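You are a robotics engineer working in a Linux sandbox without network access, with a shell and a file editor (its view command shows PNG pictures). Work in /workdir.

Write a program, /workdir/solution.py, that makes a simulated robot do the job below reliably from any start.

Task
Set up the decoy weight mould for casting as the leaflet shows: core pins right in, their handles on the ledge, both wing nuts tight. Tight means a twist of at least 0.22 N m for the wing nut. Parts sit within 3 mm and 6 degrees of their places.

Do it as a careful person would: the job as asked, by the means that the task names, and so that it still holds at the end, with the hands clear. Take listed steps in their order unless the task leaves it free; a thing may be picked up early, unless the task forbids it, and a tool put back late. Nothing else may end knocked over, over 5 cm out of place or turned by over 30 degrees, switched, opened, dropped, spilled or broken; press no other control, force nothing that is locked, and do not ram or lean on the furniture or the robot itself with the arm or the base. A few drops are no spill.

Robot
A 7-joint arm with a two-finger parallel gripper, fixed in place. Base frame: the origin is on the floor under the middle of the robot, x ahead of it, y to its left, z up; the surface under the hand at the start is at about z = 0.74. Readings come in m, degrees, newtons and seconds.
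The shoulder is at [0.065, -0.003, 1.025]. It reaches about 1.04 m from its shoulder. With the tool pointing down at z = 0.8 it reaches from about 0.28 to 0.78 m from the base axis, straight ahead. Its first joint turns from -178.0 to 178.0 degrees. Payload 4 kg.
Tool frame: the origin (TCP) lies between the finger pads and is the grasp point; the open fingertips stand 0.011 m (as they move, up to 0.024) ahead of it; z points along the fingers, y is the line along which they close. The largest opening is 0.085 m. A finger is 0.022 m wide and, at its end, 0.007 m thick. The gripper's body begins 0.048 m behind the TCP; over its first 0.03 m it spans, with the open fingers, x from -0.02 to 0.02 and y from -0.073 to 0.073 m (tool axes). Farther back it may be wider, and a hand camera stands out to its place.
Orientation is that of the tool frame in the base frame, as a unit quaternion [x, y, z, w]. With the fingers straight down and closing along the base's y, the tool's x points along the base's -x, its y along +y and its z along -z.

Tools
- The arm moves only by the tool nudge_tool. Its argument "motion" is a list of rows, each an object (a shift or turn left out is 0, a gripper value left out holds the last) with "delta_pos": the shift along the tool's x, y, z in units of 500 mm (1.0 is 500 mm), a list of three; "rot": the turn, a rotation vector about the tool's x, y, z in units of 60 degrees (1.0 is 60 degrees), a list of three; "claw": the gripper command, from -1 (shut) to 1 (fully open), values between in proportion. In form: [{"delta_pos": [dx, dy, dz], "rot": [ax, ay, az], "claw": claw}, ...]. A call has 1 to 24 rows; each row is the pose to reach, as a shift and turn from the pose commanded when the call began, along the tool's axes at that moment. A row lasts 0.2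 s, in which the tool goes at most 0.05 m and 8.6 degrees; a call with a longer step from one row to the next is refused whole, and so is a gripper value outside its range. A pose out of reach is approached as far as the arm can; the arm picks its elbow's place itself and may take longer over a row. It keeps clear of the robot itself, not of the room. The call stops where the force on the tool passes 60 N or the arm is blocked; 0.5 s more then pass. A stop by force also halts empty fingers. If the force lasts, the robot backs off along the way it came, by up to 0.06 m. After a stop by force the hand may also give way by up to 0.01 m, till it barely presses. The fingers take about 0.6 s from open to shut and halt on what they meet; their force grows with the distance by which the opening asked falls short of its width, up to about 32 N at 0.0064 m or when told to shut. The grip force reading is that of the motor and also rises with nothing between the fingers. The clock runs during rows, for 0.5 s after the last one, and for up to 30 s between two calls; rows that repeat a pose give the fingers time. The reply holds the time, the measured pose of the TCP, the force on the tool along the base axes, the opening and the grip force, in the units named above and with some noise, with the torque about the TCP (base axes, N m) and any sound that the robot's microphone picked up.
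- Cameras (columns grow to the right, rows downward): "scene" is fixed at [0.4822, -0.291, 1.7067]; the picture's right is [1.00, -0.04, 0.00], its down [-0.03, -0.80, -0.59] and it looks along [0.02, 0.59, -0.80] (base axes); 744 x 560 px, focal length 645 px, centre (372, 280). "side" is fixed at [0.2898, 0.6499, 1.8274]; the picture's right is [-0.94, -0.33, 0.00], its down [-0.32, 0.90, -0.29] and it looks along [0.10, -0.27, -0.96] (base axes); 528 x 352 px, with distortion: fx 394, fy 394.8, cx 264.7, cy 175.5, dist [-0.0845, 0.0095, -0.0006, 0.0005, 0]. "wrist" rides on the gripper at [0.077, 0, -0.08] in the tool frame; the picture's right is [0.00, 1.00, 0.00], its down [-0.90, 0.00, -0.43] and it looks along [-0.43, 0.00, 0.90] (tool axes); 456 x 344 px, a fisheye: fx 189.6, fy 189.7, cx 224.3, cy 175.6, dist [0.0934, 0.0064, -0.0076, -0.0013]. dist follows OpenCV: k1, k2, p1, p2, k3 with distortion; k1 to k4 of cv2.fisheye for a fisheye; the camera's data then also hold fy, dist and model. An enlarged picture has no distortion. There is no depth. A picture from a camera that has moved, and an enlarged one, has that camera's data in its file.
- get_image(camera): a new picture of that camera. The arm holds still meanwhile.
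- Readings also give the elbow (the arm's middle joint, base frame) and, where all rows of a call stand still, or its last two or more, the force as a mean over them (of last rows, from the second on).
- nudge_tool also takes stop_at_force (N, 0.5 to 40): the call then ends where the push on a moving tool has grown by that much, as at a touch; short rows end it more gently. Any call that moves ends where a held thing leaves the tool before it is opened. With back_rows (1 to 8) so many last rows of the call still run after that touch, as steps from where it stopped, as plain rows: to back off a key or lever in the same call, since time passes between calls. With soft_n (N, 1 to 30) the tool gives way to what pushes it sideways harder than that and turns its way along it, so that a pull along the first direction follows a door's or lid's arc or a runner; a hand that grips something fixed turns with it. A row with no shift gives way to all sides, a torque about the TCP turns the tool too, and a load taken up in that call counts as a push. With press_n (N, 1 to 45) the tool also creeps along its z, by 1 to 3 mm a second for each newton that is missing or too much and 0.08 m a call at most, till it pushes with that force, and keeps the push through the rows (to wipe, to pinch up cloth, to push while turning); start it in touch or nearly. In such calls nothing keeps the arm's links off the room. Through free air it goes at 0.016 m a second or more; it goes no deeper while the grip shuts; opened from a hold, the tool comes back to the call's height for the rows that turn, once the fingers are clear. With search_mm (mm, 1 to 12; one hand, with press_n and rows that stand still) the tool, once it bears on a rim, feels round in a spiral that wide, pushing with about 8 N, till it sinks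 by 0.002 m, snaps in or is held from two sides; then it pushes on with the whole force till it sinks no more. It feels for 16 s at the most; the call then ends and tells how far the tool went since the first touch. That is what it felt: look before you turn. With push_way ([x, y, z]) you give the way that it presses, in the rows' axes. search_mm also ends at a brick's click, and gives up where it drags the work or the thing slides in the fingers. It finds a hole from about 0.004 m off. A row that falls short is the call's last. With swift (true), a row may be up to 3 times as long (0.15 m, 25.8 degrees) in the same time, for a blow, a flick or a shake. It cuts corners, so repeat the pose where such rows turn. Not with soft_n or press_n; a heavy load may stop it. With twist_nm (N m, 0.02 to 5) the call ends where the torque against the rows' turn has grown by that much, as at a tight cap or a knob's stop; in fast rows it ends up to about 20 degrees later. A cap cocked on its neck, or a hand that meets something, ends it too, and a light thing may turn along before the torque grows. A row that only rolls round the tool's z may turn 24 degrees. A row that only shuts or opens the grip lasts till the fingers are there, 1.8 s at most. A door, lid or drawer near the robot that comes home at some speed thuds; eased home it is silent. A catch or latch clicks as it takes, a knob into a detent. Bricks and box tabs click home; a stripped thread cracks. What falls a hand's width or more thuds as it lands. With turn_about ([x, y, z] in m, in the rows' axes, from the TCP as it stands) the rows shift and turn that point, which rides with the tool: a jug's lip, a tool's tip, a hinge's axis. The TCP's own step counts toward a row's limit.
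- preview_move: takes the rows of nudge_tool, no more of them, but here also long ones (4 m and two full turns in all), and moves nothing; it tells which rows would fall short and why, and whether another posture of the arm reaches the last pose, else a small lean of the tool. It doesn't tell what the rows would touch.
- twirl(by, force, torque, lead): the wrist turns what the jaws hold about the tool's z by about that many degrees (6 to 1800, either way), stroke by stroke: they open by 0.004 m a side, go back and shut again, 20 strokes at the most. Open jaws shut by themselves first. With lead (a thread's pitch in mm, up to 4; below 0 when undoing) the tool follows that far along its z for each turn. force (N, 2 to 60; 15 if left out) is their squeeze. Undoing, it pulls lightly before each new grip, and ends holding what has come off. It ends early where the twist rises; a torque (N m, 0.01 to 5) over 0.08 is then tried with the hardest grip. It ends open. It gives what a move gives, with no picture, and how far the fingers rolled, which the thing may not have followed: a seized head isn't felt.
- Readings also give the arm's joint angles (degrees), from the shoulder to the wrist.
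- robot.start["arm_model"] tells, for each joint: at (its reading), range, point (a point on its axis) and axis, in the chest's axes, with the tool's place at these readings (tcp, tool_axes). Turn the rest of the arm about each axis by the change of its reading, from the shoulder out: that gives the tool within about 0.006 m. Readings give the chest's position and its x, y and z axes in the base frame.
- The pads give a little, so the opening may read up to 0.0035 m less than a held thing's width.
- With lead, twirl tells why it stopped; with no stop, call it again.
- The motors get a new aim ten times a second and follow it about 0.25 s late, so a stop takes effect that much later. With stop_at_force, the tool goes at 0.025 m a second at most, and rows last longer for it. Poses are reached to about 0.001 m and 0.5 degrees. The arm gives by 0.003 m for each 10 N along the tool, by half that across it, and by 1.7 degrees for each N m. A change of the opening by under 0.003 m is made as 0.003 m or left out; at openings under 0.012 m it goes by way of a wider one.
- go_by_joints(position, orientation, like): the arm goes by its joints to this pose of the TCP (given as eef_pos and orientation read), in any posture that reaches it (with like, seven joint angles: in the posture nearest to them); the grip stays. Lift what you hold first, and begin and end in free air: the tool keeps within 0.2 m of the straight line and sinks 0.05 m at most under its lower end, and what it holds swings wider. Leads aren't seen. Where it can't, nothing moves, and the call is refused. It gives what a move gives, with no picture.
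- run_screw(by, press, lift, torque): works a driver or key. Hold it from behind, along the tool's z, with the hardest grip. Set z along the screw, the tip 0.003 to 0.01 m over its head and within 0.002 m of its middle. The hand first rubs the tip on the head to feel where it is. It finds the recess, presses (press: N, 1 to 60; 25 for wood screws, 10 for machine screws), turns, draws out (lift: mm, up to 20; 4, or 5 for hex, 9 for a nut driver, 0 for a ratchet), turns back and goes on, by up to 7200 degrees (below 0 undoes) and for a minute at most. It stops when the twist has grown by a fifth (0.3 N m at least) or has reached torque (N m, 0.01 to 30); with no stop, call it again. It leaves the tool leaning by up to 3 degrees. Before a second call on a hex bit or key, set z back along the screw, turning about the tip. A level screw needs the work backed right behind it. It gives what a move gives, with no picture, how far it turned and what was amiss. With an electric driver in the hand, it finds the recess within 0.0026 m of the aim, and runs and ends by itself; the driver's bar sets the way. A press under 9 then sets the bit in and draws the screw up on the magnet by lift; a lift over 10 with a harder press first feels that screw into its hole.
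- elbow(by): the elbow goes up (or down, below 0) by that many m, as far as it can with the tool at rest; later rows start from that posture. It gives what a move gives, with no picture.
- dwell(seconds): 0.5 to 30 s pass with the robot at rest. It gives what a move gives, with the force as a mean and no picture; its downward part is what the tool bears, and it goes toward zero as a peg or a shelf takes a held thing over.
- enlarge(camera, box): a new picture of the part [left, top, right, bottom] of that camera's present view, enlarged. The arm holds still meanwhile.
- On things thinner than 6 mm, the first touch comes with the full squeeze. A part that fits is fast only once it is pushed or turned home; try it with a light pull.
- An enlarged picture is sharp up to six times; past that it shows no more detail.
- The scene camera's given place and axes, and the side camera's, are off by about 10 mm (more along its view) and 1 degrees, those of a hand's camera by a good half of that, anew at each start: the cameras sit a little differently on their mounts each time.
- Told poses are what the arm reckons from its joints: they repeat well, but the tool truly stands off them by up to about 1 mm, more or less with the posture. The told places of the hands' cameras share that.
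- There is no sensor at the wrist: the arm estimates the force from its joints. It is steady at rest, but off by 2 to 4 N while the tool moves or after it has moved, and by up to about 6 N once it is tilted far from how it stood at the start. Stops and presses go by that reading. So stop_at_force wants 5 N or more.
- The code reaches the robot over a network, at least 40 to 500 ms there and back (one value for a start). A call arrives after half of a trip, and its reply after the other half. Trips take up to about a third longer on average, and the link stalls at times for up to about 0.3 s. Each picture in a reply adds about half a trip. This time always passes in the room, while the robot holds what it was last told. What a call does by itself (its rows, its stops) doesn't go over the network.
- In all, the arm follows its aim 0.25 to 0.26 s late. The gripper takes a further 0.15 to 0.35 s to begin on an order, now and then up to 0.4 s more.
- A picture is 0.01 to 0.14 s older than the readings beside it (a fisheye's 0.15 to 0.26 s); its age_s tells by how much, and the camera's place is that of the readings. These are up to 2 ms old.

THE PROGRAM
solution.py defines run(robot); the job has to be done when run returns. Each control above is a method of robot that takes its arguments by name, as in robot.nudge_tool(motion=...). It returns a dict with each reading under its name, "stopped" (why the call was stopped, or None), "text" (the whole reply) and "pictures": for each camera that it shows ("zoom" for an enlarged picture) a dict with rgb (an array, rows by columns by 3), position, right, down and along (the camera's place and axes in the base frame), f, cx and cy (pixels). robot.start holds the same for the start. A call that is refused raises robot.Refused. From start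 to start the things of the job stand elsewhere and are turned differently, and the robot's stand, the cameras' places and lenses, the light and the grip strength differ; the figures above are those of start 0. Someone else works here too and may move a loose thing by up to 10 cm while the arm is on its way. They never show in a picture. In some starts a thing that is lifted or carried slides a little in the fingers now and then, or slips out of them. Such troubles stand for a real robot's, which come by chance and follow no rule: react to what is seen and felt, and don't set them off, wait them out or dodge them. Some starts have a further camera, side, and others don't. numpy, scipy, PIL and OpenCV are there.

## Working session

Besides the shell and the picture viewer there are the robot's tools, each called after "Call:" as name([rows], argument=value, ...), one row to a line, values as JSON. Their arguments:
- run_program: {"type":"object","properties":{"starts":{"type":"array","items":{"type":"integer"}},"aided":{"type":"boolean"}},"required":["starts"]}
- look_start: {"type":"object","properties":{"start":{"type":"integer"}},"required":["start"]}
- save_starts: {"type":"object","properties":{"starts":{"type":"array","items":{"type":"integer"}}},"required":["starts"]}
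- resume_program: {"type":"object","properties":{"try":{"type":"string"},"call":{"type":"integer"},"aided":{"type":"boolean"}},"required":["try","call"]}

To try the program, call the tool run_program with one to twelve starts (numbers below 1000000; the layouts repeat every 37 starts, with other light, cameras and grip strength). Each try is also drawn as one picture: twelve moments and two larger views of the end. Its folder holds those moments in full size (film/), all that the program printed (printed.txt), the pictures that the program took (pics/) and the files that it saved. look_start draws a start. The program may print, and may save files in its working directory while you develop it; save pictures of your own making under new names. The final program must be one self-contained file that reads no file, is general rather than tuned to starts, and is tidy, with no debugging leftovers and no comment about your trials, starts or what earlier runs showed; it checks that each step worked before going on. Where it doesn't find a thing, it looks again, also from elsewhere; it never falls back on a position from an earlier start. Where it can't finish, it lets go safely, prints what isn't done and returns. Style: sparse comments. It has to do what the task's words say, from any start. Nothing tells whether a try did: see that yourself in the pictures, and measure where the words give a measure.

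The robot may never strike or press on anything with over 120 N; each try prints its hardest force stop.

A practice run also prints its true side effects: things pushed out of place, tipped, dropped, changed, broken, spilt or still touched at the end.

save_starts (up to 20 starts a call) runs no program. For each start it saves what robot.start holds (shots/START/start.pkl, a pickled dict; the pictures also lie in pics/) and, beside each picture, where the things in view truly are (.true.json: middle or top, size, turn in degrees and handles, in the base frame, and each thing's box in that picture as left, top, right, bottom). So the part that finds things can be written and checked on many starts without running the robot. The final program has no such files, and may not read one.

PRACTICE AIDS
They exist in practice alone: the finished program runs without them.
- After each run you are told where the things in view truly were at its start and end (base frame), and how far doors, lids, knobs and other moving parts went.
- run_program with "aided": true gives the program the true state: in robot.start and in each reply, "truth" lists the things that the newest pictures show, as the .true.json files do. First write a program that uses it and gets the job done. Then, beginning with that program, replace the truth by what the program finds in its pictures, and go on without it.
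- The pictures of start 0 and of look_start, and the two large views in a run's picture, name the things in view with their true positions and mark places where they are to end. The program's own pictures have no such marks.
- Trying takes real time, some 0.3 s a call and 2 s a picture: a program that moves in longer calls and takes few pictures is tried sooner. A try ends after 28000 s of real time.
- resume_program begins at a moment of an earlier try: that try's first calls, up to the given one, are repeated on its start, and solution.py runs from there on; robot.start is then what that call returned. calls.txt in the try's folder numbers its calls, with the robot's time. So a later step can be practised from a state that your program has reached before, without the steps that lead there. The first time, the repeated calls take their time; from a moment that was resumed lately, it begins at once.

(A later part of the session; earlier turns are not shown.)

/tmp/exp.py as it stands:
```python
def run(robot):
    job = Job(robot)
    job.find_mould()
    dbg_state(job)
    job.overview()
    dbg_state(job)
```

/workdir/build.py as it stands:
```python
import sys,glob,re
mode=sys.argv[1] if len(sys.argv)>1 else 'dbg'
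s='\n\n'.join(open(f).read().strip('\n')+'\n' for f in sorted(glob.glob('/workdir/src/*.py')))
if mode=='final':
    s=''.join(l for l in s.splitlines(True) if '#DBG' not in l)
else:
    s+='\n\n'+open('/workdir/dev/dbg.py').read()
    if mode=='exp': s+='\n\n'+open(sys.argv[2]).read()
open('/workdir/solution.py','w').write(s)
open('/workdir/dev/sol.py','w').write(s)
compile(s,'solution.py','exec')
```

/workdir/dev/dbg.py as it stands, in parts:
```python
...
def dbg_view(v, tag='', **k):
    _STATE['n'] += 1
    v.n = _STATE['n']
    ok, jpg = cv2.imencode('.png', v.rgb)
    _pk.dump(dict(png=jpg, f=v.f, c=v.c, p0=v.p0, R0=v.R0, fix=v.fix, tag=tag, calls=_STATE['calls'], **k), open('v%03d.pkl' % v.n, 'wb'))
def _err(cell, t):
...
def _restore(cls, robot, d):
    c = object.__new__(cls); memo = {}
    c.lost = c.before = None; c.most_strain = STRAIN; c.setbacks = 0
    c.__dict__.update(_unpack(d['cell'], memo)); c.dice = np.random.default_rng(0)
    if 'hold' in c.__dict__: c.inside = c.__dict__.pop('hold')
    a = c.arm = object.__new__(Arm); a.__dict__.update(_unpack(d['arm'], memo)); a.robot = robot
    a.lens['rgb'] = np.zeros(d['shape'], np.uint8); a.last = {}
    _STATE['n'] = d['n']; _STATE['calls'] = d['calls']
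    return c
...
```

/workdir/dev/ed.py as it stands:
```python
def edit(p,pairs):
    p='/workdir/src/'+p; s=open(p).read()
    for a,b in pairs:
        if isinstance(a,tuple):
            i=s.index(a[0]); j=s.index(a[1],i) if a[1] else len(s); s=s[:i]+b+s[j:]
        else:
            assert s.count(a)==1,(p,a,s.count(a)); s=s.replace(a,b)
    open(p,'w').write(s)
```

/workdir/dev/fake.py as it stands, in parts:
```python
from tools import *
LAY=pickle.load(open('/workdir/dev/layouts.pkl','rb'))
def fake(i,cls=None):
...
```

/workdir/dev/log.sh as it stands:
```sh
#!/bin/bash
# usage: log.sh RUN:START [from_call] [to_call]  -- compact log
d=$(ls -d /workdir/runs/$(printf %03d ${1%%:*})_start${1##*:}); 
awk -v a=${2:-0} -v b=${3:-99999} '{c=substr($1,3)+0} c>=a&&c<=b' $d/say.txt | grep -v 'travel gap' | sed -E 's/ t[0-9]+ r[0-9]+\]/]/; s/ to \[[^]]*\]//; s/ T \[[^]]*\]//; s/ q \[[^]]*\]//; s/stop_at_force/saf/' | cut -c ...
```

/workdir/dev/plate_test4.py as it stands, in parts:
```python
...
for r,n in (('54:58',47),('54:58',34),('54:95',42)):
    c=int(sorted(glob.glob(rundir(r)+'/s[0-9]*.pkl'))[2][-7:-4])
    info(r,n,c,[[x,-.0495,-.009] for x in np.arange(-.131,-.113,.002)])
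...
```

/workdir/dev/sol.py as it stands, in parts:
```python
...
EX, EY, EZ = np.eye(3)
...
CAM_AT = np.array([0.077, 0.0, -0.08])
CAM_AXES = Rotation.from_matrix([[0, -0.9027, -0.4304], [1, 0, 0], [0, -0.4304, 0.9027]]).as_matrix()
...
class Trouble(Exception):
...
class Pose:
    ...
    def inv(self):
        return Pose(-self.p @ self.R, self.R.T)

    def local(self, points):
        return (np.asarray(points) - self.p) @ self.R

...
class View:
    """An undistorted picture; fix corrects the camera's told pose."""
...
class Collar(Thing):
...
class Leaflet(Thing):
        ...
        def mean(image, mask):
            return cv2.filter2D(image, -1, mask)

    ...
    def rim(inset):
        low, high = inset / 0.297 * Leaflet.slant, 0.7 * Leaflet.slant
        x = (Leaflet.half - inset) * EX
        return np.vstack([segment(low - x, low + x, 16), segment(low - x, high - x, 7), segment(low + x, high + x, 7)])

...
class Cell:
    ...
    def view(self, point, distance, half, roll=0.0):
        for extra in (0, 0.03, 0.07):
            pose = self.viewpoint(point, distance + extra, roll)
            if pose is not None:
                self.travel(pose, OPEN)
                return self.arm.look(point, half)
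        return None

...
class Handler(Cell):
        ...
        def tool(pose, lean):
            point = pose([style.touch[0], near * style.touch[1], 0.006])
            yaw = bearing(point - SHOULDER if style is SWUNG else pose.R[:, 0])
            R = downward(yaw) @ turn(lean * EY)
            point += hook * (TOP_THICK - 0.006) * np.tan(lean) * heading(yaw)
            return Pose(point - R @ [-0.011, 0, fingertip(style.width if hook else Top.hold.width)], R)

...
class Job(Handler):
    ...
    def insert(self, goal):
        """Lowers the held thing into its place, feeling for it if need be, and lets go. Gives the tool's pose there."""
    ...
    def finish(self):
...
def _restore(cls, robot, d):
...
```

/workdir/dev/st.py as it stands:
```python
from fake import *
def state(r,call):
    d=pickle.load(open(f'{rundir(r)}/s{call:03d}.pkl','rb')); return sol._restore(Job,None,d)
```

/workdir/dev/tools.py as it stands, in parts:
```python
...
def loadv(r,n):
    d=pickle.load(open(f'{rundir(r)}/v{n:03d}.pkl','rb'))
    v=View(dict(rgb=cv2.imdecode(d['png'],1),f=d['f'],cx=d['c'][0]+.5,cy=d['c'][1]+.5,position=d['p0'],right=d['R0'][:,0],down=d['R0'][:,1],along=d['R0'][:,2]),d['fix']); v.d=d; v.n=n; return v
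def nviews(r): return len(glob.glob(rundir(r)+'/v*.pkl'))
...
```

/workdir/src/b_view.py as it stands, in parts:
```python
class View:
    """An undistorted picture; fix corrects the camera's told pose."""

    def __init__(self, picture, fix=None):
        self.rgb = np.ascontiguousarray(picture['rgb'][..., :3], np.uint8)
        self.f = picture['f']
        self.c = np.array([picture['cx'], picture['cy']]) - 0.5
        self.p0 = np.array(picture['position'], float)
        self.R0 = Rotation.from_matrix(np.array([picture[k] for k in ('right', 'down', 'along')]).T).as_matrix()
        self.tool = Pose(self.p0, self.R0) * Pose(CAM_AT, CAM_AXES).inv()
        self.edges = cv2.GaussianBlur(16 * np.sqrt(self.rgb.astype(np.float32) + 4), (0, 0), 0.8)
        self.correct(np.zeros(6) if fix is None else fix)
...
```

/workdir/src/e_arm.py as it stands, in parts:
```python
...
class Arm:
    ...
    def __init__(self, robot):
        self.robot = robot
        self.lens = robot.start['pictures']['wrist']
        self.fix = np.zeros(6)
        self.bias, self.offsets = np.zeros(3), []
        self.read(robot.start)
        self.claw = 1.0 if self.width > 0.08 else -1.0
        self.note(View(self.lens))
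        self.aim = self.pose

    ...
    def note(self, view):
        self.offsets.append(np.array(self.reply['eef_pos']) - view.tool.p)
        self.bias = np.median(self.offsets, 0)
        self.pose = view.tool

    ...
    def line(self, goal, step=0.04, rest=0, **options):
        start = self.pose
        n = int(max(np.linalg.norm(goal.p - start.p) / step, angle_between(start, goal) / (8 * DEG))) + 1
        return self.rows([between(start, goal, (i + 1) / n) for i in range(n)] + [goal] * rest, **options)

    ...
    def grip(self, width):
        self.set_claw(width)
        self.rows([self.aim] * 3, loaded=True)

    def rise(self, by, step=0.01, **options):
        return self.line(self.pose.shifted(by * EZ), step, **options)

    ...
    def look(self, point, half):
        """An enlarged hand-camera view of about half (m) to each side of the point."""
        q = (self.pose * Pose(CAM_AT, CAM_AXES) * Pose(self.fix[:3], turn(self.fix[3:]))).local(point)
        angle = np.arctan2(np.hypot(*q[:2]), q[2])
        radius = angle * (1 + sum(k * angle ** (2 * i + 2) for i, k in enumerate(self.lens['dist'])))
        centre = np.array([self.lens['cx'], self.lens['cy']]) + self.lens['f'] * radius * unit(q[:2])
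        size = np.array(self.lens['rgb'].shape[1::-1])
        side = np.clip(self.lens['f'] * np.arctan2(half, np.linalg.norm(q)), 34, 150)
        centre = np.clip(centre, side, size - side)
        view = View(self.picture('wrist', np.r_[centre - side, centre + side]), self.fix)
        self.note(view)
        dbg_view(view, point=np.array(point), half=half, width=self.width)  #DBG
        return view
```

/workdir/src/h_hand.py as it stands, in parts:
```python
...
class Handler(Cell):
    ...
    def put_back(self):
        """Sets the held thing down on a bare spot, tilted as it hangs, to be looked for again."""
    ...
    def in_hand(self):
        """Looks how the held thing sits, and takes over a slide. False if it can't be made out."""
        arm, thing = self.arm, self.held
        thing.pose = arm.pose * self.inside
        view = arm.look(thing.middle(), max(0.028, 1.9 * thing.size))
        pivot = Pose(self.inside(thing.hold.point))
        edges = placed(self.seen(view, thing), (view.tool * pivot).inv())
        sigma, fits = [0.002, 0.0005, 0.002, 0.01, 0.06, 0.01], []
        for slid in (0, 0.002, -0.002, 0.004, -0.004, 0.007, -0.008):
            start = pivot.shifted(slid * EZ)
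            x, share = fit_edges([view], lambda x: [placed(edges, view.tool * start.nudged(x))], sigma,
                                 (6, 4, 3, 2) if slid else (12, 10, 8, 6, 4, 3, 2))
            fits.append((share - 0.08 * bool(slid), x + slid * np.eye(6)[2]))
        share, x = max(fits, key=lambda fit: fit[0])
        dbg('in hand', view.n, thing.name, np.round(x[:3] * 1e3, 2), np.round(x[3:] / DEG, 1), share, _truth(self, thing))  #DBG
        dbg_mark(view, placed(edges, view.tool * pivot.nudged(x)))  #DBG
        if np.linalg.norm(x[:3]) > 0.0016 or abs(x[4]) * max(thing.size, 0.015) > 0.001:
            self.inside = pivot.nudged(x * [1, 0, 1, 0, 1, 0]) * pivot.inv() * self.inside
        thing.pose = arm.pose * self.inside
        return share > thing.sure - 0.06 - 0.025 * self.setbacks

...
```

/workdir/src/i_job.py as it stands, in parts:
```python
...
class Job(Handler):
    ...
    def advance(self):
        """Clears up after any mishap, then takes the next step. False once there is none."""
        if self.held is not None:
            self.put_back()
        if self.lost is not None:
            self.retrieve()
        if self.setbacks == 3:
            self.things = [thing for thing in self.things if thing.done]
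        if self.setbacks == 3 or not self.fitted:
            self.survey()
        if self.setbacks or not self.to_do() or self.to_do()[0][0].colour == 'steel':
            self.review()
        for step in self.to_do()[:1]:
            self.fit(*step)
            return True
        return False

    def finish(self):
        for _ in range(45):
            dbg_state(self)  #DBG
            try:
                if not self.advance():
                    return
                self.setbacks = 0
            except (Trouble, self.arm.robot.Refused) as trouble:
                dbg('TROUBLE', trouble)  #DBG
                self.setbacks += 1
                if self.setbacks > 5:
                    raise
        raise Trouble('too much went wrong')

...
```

```bash
cd /workdir; cat > /tmp/a.py <<'E'
import sys,re,os,json; sys.path.insert(0,'/workdir/dev')
from st import *
np.set_printoptions(suppress=True,linewidth=150,precision=2)
M=[]
for d in sorted(glob.glob('/workdir/runs/0[3-5]*')):
    s=sorted(glob.glob(d+'/s[0-9]*.pkl'))
    if not s or not os.path.exists(d+'/v001.pkl'): continue
    try: D=pickle.load(open(s[0],'rb')); j=sol._restore(Job,None,D)
    except Exception: continue
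    r=os.path.basename(d).replace('_start',':'); n=D['n']; O=np.array(j.arm.offsets)
    if len(O)!=n+1: continue
    R=[View(dict(j.arm.lens)).tool.R]+[loadv(r,k).tool.R for k in range(1,n+1)]
    A=np.vstack([np.c_[-q,np.eye(3)] for q in R[:6]]+[np.c_[np.zeros((3,3)),np.diag([.2,.2,1])]])
    y=np.r_[O[:6].ravel(),0,0,.0007]
    u=np.linalg.lstsq(A,y,rcond=None)[0]; res=(A@u-y)[:-3]
    M.append(np.r_[u*1e3,res.std()*1e3])
    if r.endswith('434'): print(r,M.pop())
M=np.array(M); print(len(M),M.mean(0),M.std(0),np.abs(M).max(0))
E
python3 /tmp/a.py; grep -n "CAM_AT\|\.tool\b" src/*.py | cut -c1-170
```

```text
059:434 [-2.55  0.07  5.01  0.56 -0.43  0.7   0.1 ]
47 [-0.03 -0.02  0.01 -0.01  0.36  0.7   0.14] [0.15 0.09 0.12 0.66 0.69 0.   0.03] [0.88 0.23 0.36 1.29 1.25 0.7  0.23]
src/a_head.py:20:CAM_AT = np.array([0.077, 0.0, -0.08])
src/b_view.py:10:        self.tool = Pose(self.p0, self.R0) * Pose(CAM_AT, CAM_AXES).inv()
src/e_arm.py:75:        self.offsets.append(np.array(self.reply['eef_pos']) - view.tool.p)
src/e_arm.py:77:        self.pose = view.tool
src/e_arm.py:155:        q = (self.pose * Pose(CAM_AT, CAM_AXES) * Pose(self.fix[:3], turn(self.fix[3:]))).local(point)
src/g_cell.py:110:        sight = CAM_AT + distance * np.array([-np.sin(12 * DEG), 0, np.cos(12 * DEG)])
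src/g_cell.py:202:            return [placed(s, guess.nudged(y[6:])) for s in shapes] + [placed(pads_outline(arm.width + y[12]), hand.tool)]
src/g_cell.py:246:        cover = fingers(view.tool, self.arm.width) + [s for thing in self.things if thing.done for s in thing.shape()]
src/g_cell.py:338:        mask &= ~view.covered([s for thing in known for s in thing.shape()] + fingers(view.tool, self.arm.width), 0.002)
src/h_hand.py:145:        cover = fingers(view.tool, self.arm.width) + self.solids(thing)
src/h_hand.py:287:        edges = placed(self.seen(view, thing), (view.tool * pivot).inv())
src/h_hand.py:291:            x, share = fit_edges([view], lambda x: [placed(edges, view.tool * start.nudged(x))], sigma,
src/h_hand.py:296:        dbg_mark(view, placed(edges, view.tool * pivot.nudged(x)))  #DBG
```

```bash
cd /workdir; cp /tmp/src_bak14/g_cell.py src/g_cell.py 2>/dev/null || ls /tmp/src_bak14; diff -rq src /tmp/src_bak14; grep -h "twist" runs/059_start435/say.txt | grep -v rows | cut -c1-150; echo; for d in runs/059*; do echo -n "$(basename $d): "; awk '/\] twist/{l=$0; next} /elbow/{if(l){sub(/.*stroke/,"",l); printf "%s | ", l; l=""}}' $d/say.txt; echo; done
```

```text
[c317 t630 r845] twist 0.37 -0.003333 high 0.000429 stroke 11 [0.,0.18,0.37] 3
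[c318 t632 r849] twist 0.41 -0.003333 high 0.0004233 stroke 11 [0.,0.18,0.37,0.41] 3
[c319 t633 r852] twist 0.46 -0.003333 high 0.0004174 stroke 11 [0.,0.18,0.37,0.41,0.46] 3
[c320 t634 r854] twist 0.64 -0.003333 high 0.0004118 stroke 11 [0.,0.18,0.37,0.41,0.46,0.64] 3
[c405 t820 r1049] twist 0.29 -0.05273 high 0.0005661 stroke 10 [-0.04,-0.1,-0.02,0.18,0.03,0.34] 3
[c406 t821 r1052] twist 0.22 -0.05273 high 0.0005575 stroke 10 [-0.1,-0.02,0.18,0.03,0.34,0.27] 3
[c407 t822 r1056] twist 0.28 -0.05273 high 0.0005499 stroke 10 [-0.02,0.18,0.03,0.34,0.27,0.33] 3
[c408 t824 r1059] twist 0.27 -0.05273 high 0.0005426 stroke 10 [0.18,0.03,0.34,0.27,0.33,0.32] 3
[c409 t825 r1062] twist 0.17 -0.05273 high 0.0005347 stroke 10 [0.03,0.34,0.27,0.33,0.32,0.22] 3
[c416 t838 r1082] twist 0.38 -0.04667 high 0.0003709 stroke 11 [0.,-0.1,-0.01,0.43] 3
[c417 t839 r1086] twist 0.42 -0.04667 high 0.0003643 stroke 11 [0.,-0.1,-0.01,0.43,0.47] 3
[c418 t840 r1089] twist 0.53 -0.04667 high 0.000358 stroke 11 [0.,-0.1,-0.01,0.43,0.47,0.58] 3

059_start429:  11 [0.,0.3,0.74,0.73,0.48] 3 |  11 [0.,-0.,0.13,0.62,0.55,0.44] 3 | 
059_start430:  11 [0.45,0.37,0.42,0.42,0.42,0.61] 3 |  11 [0.,0.31,0.5,0.57,0.51] 3 | 
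059_start431:  11 [0.,-0.05,0.06,0.71,0.45,0.68] 3 |  10 [0.04,0.04,0.24,0.51,0.6,0.37] 3 | 
059_start432:  11 [0.,-0.,0.31,0.6,0.78,0.85] 3 |  11 [0.,0.29,-0.13,0.36,0.44,0.72] 3 | 
059_start433:  11 [0.,0.39,0.55,0.52] 3 |  10 [-0.01,0.05,0.07,0.46,0.46,0.49] 3 | 
059_start434: 
059_start435:  11 [0.,0.18,0.37,0.41,0.46,0.64] 3 |  11 [0.,-0.1,-0.01,0.43,0.47,0.58] 3 | 
059_start436:  11 [0.,0.08,0.16,0.74,0.46,0.62] 3 |  11 [0.,0.34,0.34,0.42,0.48,0.62] 3 | 
059_start439:  11 [0.,0.2,0.13,0.5,0.69,0.67] 3 |  11 [0.,0.26,0.65,0.67,0.67] 3 | 
059_start441:  11 [0.,0.15,0.48,0.79,0.66] 3 |  11 [0.,0.26,0.54,0.46,0.56] 3 | 
059_start442:  11 [0.,0.12,0.35,0.46,0.38,0.56] 3 |  11 [0.,0.25,0.5,0.36,0.6] 3 | 
059_start443: 
```

```bash
cd /workdir; cat > /tmp/e.py <<'E'
import sys; sys.path.insert(0,'/workdir/dev')
from ed import edit
edit('b_view.py',[
('''    """An undistorted picture; fix corrects the camera's told pose."""

    def __init__(self, picture, fix=None):''','''    """An undistorted picture; fix corrects the camera's told pose, and mount is its told place on the hand."""

    def __init__(self, picture, fix=None, mount=CAM_AT):'''),
("Pose(CAM_AT, CAM_AXES).inv()","Pose(mount, CAM_AXES).inv()")])
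edit('e_arm.py',[
('''        self.note(View(self.lens))
''','''        # The camera may be mounted farther along its view. The readings' own height is about 0.7 mm off.
        ahead = (self.pose.local(self.lens['position']) - CAM_AT)[2] - 0.0007
        self.mount = CAM_AT + ahead * CAM_AXES[:, 2] / CAM_AXES[2, 2]
        self.note(View(self.lens, mount=self.mount))
'''),
("self.pose * Pose(CAM_AT, CAM_AXES) *","self.pose * Pose(self.mount, CAM_AXES) *"),
("centre + side]), self.fix)","centre + side]), self.fix, self.mount)")])
edit('h_hand.py',[
('''                    self.put_back()
                return
        raise Trouble(f'a {kind.name} lies where the fingers have no room')
''','''                    self.put_back()
                    if kind is Collar and self.squeezed < 1.5 * Collar.height:
                        self.topple()
                return
        raise Trouble(f'a {kind.name} lies where the fingers have no room')

    def topple(self):
        """Lays flat, with one finger, a collar that has just been set down on its rim."""
        arm = self.arm
        arm.grip(0.028)
        if arm.rise(-0.026, 0.006, stop_at_force=8):
            arm.line(arm.pose * Pose(0.019 * EY), 0.003, rest=3, stop_at_force=8)
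        arm.rise(0.04, loaded=True)
'''),
("0.025 * self.setbacks","0.025 * min(self.setbacks, 5)")])
edit('i_job.py',[("if self.setbacks > 5:","if self.setbacks > 8:"),("for _ in range(45):","for _ in range(50):"),
("        if self.setbacks == 3:\n","        if self.setbacks in (3, 7):\n"),
("if self.setbacks == 3 or not","if self.setbacks in (3, 7) or not")])
E
python3 /tmp/e.py
sed -i "s/    a.lens\['rgb'\] = np.zeros(d\['shape'\], np.uint8); a.last = {}/&; a.__dict__.setdefault('mount', CAM_AT)/; s/fix=v.fix, tag=tag,/fix=v.fix, tool=(v.tool.p, v.tool.R), tag=tag,/" dev/dbg.py
sed -i "s/v.d=d; v.n=n; return v/v.d=d; v.n=n; v.tool=Pose(*d['tool']) if 'tool' in d else v.tool; return v/" dev/tools.py
python3 build.py; cat dev/resume.py; cd dev; python3 resume.py 59:443 297
```

```text
import sys,glob,base64,zlib,subprocess
a=sys.argv[1].split(':'); d=glob.glob(f'/workdir/runs/{int(a[0]):03d}_start{a[1]}')[0]
blob=base64.b64encode(zlib.compress(open(f'{d}/s{int(sys.argv[2]):03d}.pkl','rb').read())).decode()
body=open(sys.argv[3]).read() if len(sys.argv)>3 else "def run(robot):\n    _load(robot).finish()\n"
open('/tmp/exp.py','w').write(f"def _load(robot,cls=None):\n    import zlib,base64\n    return _restore(cls or globals().get('Job') or Handler,robot,_pk.loads(zlib.decompress(base64.b64decode('{blob}'))))\n"+body)
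subprocess.run(['python3','/workdir/build.py','exp','/tmp/exp.py']); print(d.split('/')[-1])
059_start443
```

```bash
cd /workdir/dev; cat > /tmp/x.py <<'E'
def run(robot):
    j=_load(robot); j.steps=[s for s in j.steps if s[0] not in (Nut,Cup)]
    j.finish(); print('ok')
E
python3 resume.py 59:443 297 /tmp/x.py
```

```text
059_start443
```

Call:
resume_program(try="059_start443", call=297, aided=true)

```text
start 443: the program ran to its end; ended at 705 s after 51 calls; force stops 0; side effects: none; picture: runs/061_start443/film.png
truly, at the start (base frame, m): guide pin middle [0.198, 0.576, 0.756], turned -146.0 degrees; guide pin middle [0.339, 0.535, 0.76], turned -55.0 degrees; core pin middle [0.158, 0.517, 0.748], turned -51.0 degrees; pouring cup middle [0.429, 0.449, 0.755], turned -47.0 degrees; core pin middle [0.237, 0.473, 0.748], turned -29.0 degrees; pouring cup middle [0.109, 0.531, 0.755], turned -29.0 degrees; core pin middle [0.295, 0.378, 0.748], turned -20.0 degrees; pouring cup middle [0.204, 0.665, 0.755], turned 47.0 degrees; core pin middle [0.408, 0.331, 0.748], turned -137.0 degrees; pouring cup middle [0.407, 0.265, 0.755], turned 78.0 degrees; mould top middle [0.889, 0.193, 0.751], turned -27.0 degrees; brass collar middle [0.556, 0.066, 0.744], turned 160.0 degrees; brass collar middle [0.593, 0.015, 0.744], turned 95.0 degrees; wing nut middle [0.456, 0.2, 0.75], turned -45.0 degrees; wing nut middle [0.71, 0.11, 0.75], turned 0.0 degrees; pin block middle [0.329, 0.588, 0.746], turned -55.0 degrees
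truly, at the end (base frame, m): guide pin middle [0.577, 0.294, 0.766], turned 167.0 degrees; guide pin middle [0.498, 0.413, 0.766], turned -75.0 degrees; core pin middle [0.559, 0.308, 0.766], turned -45.0 degrees; pouring cup middle [0.404, 0.449, 0.752], turned -73.0 degrees; core pin middle [0.536, 0.33, 0.766], turned -45.0 degrees; pouring cup middle [0.109, 0.531, 0.755], turned -29.0 degrees; core pin middle [0.514, 0.354, 0.766], turned -46.0 degrees; pouring cup middle [0.204, 0.665, 0.755], turned 47.0 degrees; core pin middle [0.49, 0.375, 0.766], turned -45.0 degrees; pouring cup middle [0.407, 0.265, 0.755], turned 78.0 degrees; mould top middle [0.537, 0.354, 0.777], turned -46.0 degrees; brass collar middle [0.473, 0.419, 0.792], turned -28.0 degrees; brass collar middle [0.603, 0.289, 0.792], turned -150.0 degrees; wing nut middle [0.456, 0.2, 0.75], turned -45.0 degrees; wing nut middle [0.71, 0.11, 0.75], turned 0.0 degrees; decoy weight mould leaflet middle [0.683, 0.512, 0.873], turned -40.0 degrees
ok
```

```bash
cd /workdir; dev/log.sh 61:443 297 335 | cut -c1-150; python3 build.py; cp -r src /tmp/src_bak15
```

```text
[c298] rows 7  err [-1.1,0.4,-0.3] [-0.2,-0.2,0.4] F [-1.,-0.54,-0.79] w 0.0851  
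[c299] scan 98 [('pouring cup', 2, [1.0, 0.83], [0.2, 1.2, -0.5])]
[c299] patch 98 brass collar 222 [0.4514,0.5134,0.7477]
[c300] rows 4  err [0.3,-0.4,0.1] [0.2,0.2,-0.1] F [-0.69,-0.19,-1.61] w 0.0851  
[c301] scan 99 []
[c301] patch 99 brass collar 203 [0.4514,0.5124,0.7477]
[c301] gather brass collar width 0.0103 z 6.661e-15 lean 0 slack 0.02
[c302] rows 5  err [-0.1,0.7,-0.3] [-0.4,-0.,0.] F [-0.39,-1.58,-1.69] w 0.0301  
[c303] rows 3  err [0.,-0.2,-0.1] [0.1,0.3,0.] F [0.56,-1.13,-1.5] w 0.0301  
[c304] rows 10 {'saf': 8} err [0.2,-0.2,-0.4] [0.3,-0.1,0.] F [0.1,-1.8,-1.2] w 0.0301  
[c305] rows 3  err [0.2,-0.2,-0.3] [0.3,-0.2,0.] F [-0.01,-1.79,-1.1] w 0.008  
[c305] gripped 0.008 off [-0.12,0.26,0.27]
[c306] rows 11 {'saf': 20} err [-0.7,-0.2,0.5] [0.3,-0.4,-0.] F [-1.1,-0.6,-2.] w 0.008  
[c307] rows 7  err [0.8,0.,-0.4] [-0.1,0.1,0.2] F [-1.31,-1.08,-1.77] w 0.008  
[c308] rows 8 {'saf': 6} err [-0.3,0.3,0.9] [-0.1,0.1,-0.3] F [-0.6,-2.,-0.4] w 0.008  
[c309] rows 3  err [-0.4,0.3,-0.1] [-0.1,0.2,-0.3] F [-0.21,-1.39,-1.05] w 0.0157  
[c310] rows 5  err [-0.4,-0.2,0.6] [0.1,-0.1,0.] F [-0.7,-0.9,-0.6] w 0.0157  
[c311] rows 3  err [-0.5,-0.1,0.5] [0.1,-0.1,0.] F [-0.72,-0.82,-0.53] w 0.0275  
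[c312] rows 5 {'saf': 8} err [-0.4,0.1,-0.2] [-0.1,0.1,-0.] F [-1.3,-1.8,-1.4] w 0.0275  
[c313] rows 10 {'saf': 8} err [0.5,-0.2,-0.2] [0.1,-0.1,0.] F [-1.15,-1.24,-0.81] w 0.0275  
[c314] rows 5  err [0.2,-0.3,-0.1] [0.,0.,0.] F [-0.9,-2.6,-0.6] w 0.0275  
[c315] rows 5  err [0.3,0.1,0.1] [0.2,0.2,-0.1] F [-0.01,-0.68,-0.26] w 0.0848  
[c316] scan 100 [('pouring cup', 2, [1.0, 0.77], [-0.0, 1.4, -0.5]), ('brass collar', 0, [1.0, 0.76], [10.8, -14.7, -7.3])]
[c317] rows 7  err [-0.4,-0.2,0.7] [-0.,-0.3,-0.1] F [-0.2,-0.33,-1.67] w 0.0848  
[c319] sight 102 [-0.34,1.09,-0.54,0.15,0.16,-0.75] 0.5592
[c319] confirm 102 core pin 0 [-0.01,-1.85,0.06] 0.8308 0.5 [-1.,-1.3,-0.5] ('truth', [-1.9, -1.3, 0.3], -45.0, 0)
[c320] sight 103 [0.02,0.9,1.53,-0.02,-0.06,0.12] 0.6003
[c320] confirm 103 core pin 0 [-0.33,-0.26,0.02] 0.7538 0.7 [-0.9,0.4,1.6] ('truth', [-0.4, 0.3, 0.3], -46.0, 0)
[c321] sight 104 [-0.43,0.77,0.4,0.04,-0.02,-1.45] 0.5718
[c321] confirm 104 core pin 0 [0.44,-0.75,0.15] 0.7385 0 [-0.4,-0.5,0.6] ('truth', [-1.0, -1.0, 0.3], -45.0, 0)
[c322] sight 105 [-0.66,0.11,0.47,0.07,0.15,0.36] 0.3975
[c322] confirm 105 core pin 0 [-0.46,-0.42,-0.09] 0.7077 0.4 [-1.,-0.8,0.4] ('truth', [-0.6, -0.3, 0.3], -45.0, 0)
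[c323] sight 106 [-0.07,0.78,0.93,-0.19,-0.03,-0.65] 0.6324
[c323] confirm 106 mould top 0 [0.08,0.18,-0.65] 0.8227 0.6 [0.7,-0.3,0.3] ('truth', [-0.9, -0.5, 0.3], -46.0, 0)
[c324] sight 107 [-0.04,0.2,0.04,0.29,-0.33,0.41] 0.4384
[c324] confirm 107 brass collar 0 [0.63,-0.57,0.08] 0.5227 0 [0.7,-0.4,0.1] ('truth', [0.2, -0.2, 0.2], -150.0, 0)
[c325] rows 7  err [0.2,-0.4,-0.1] [0.1,0.3,-0.] F [-1.71,-0.16,-1.37] w 0.0848  
[c326] scan 108 [('brass collar', 0, [1.0, 0.68], [10.8, -15.0, -7.3])]
[c326] plan brass collar lean 0 slack 0.018 cost 2.321
[c327] rows 6  err [-0.4,0.8,-0.2] [-0.1,0.2,0.] F [-0.9,-0.8,-1.] w 0.0448  
[c328] standoff 109 brass collar snap 0.4021 both [0.,-0.13,-0.6,0.,0.,0.] 0.5699 ('truth', [-0.8, 0.0, 0.3], 2.0, 0)
[c329] rows 3  err [0.6,-0.,0.1] [-0.1,0.2,0.] F [-0.83,-1.6,-1.42] w 0.04  
[c330] rows 5 {'saf': 8} err [0.3,-0.,0.2] [-0.1,0.1,0.] F [-1.3,-0.8,-1.3] w 0.04  
[c331] rows 3  err [0.1,-0.,0.7] [0.1,-0.3,0.] F [-1.72,-0.61,-1.22] w 0.0211  
[c331] gripped 0.0211 off [0.01,0.07,-0.72]
[c332] rows 5 {'saf': 20} err [0.,0.4,0.4] [0.,0.,0.] F [-1.4,-0.6,-1.3] w 0.0211  
[c333] rows 16  err [-0.6,-0.5,-0.2] [0.5,-0.1,0.3] F [-1.03,-0.71,-2.3] w 0.0211  
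[c334] in hand 110 brass collar [-0.27,-0.14,0.48] [-0.2,-3.2,-0.] 0.5143 ('truth', [-0.4, -0.4, 0.5], -28.0, 0)
[c335] sight 111 [-0.62,0.52,-0.25,-1.08,-1.13,-1.88] 0.6161
```

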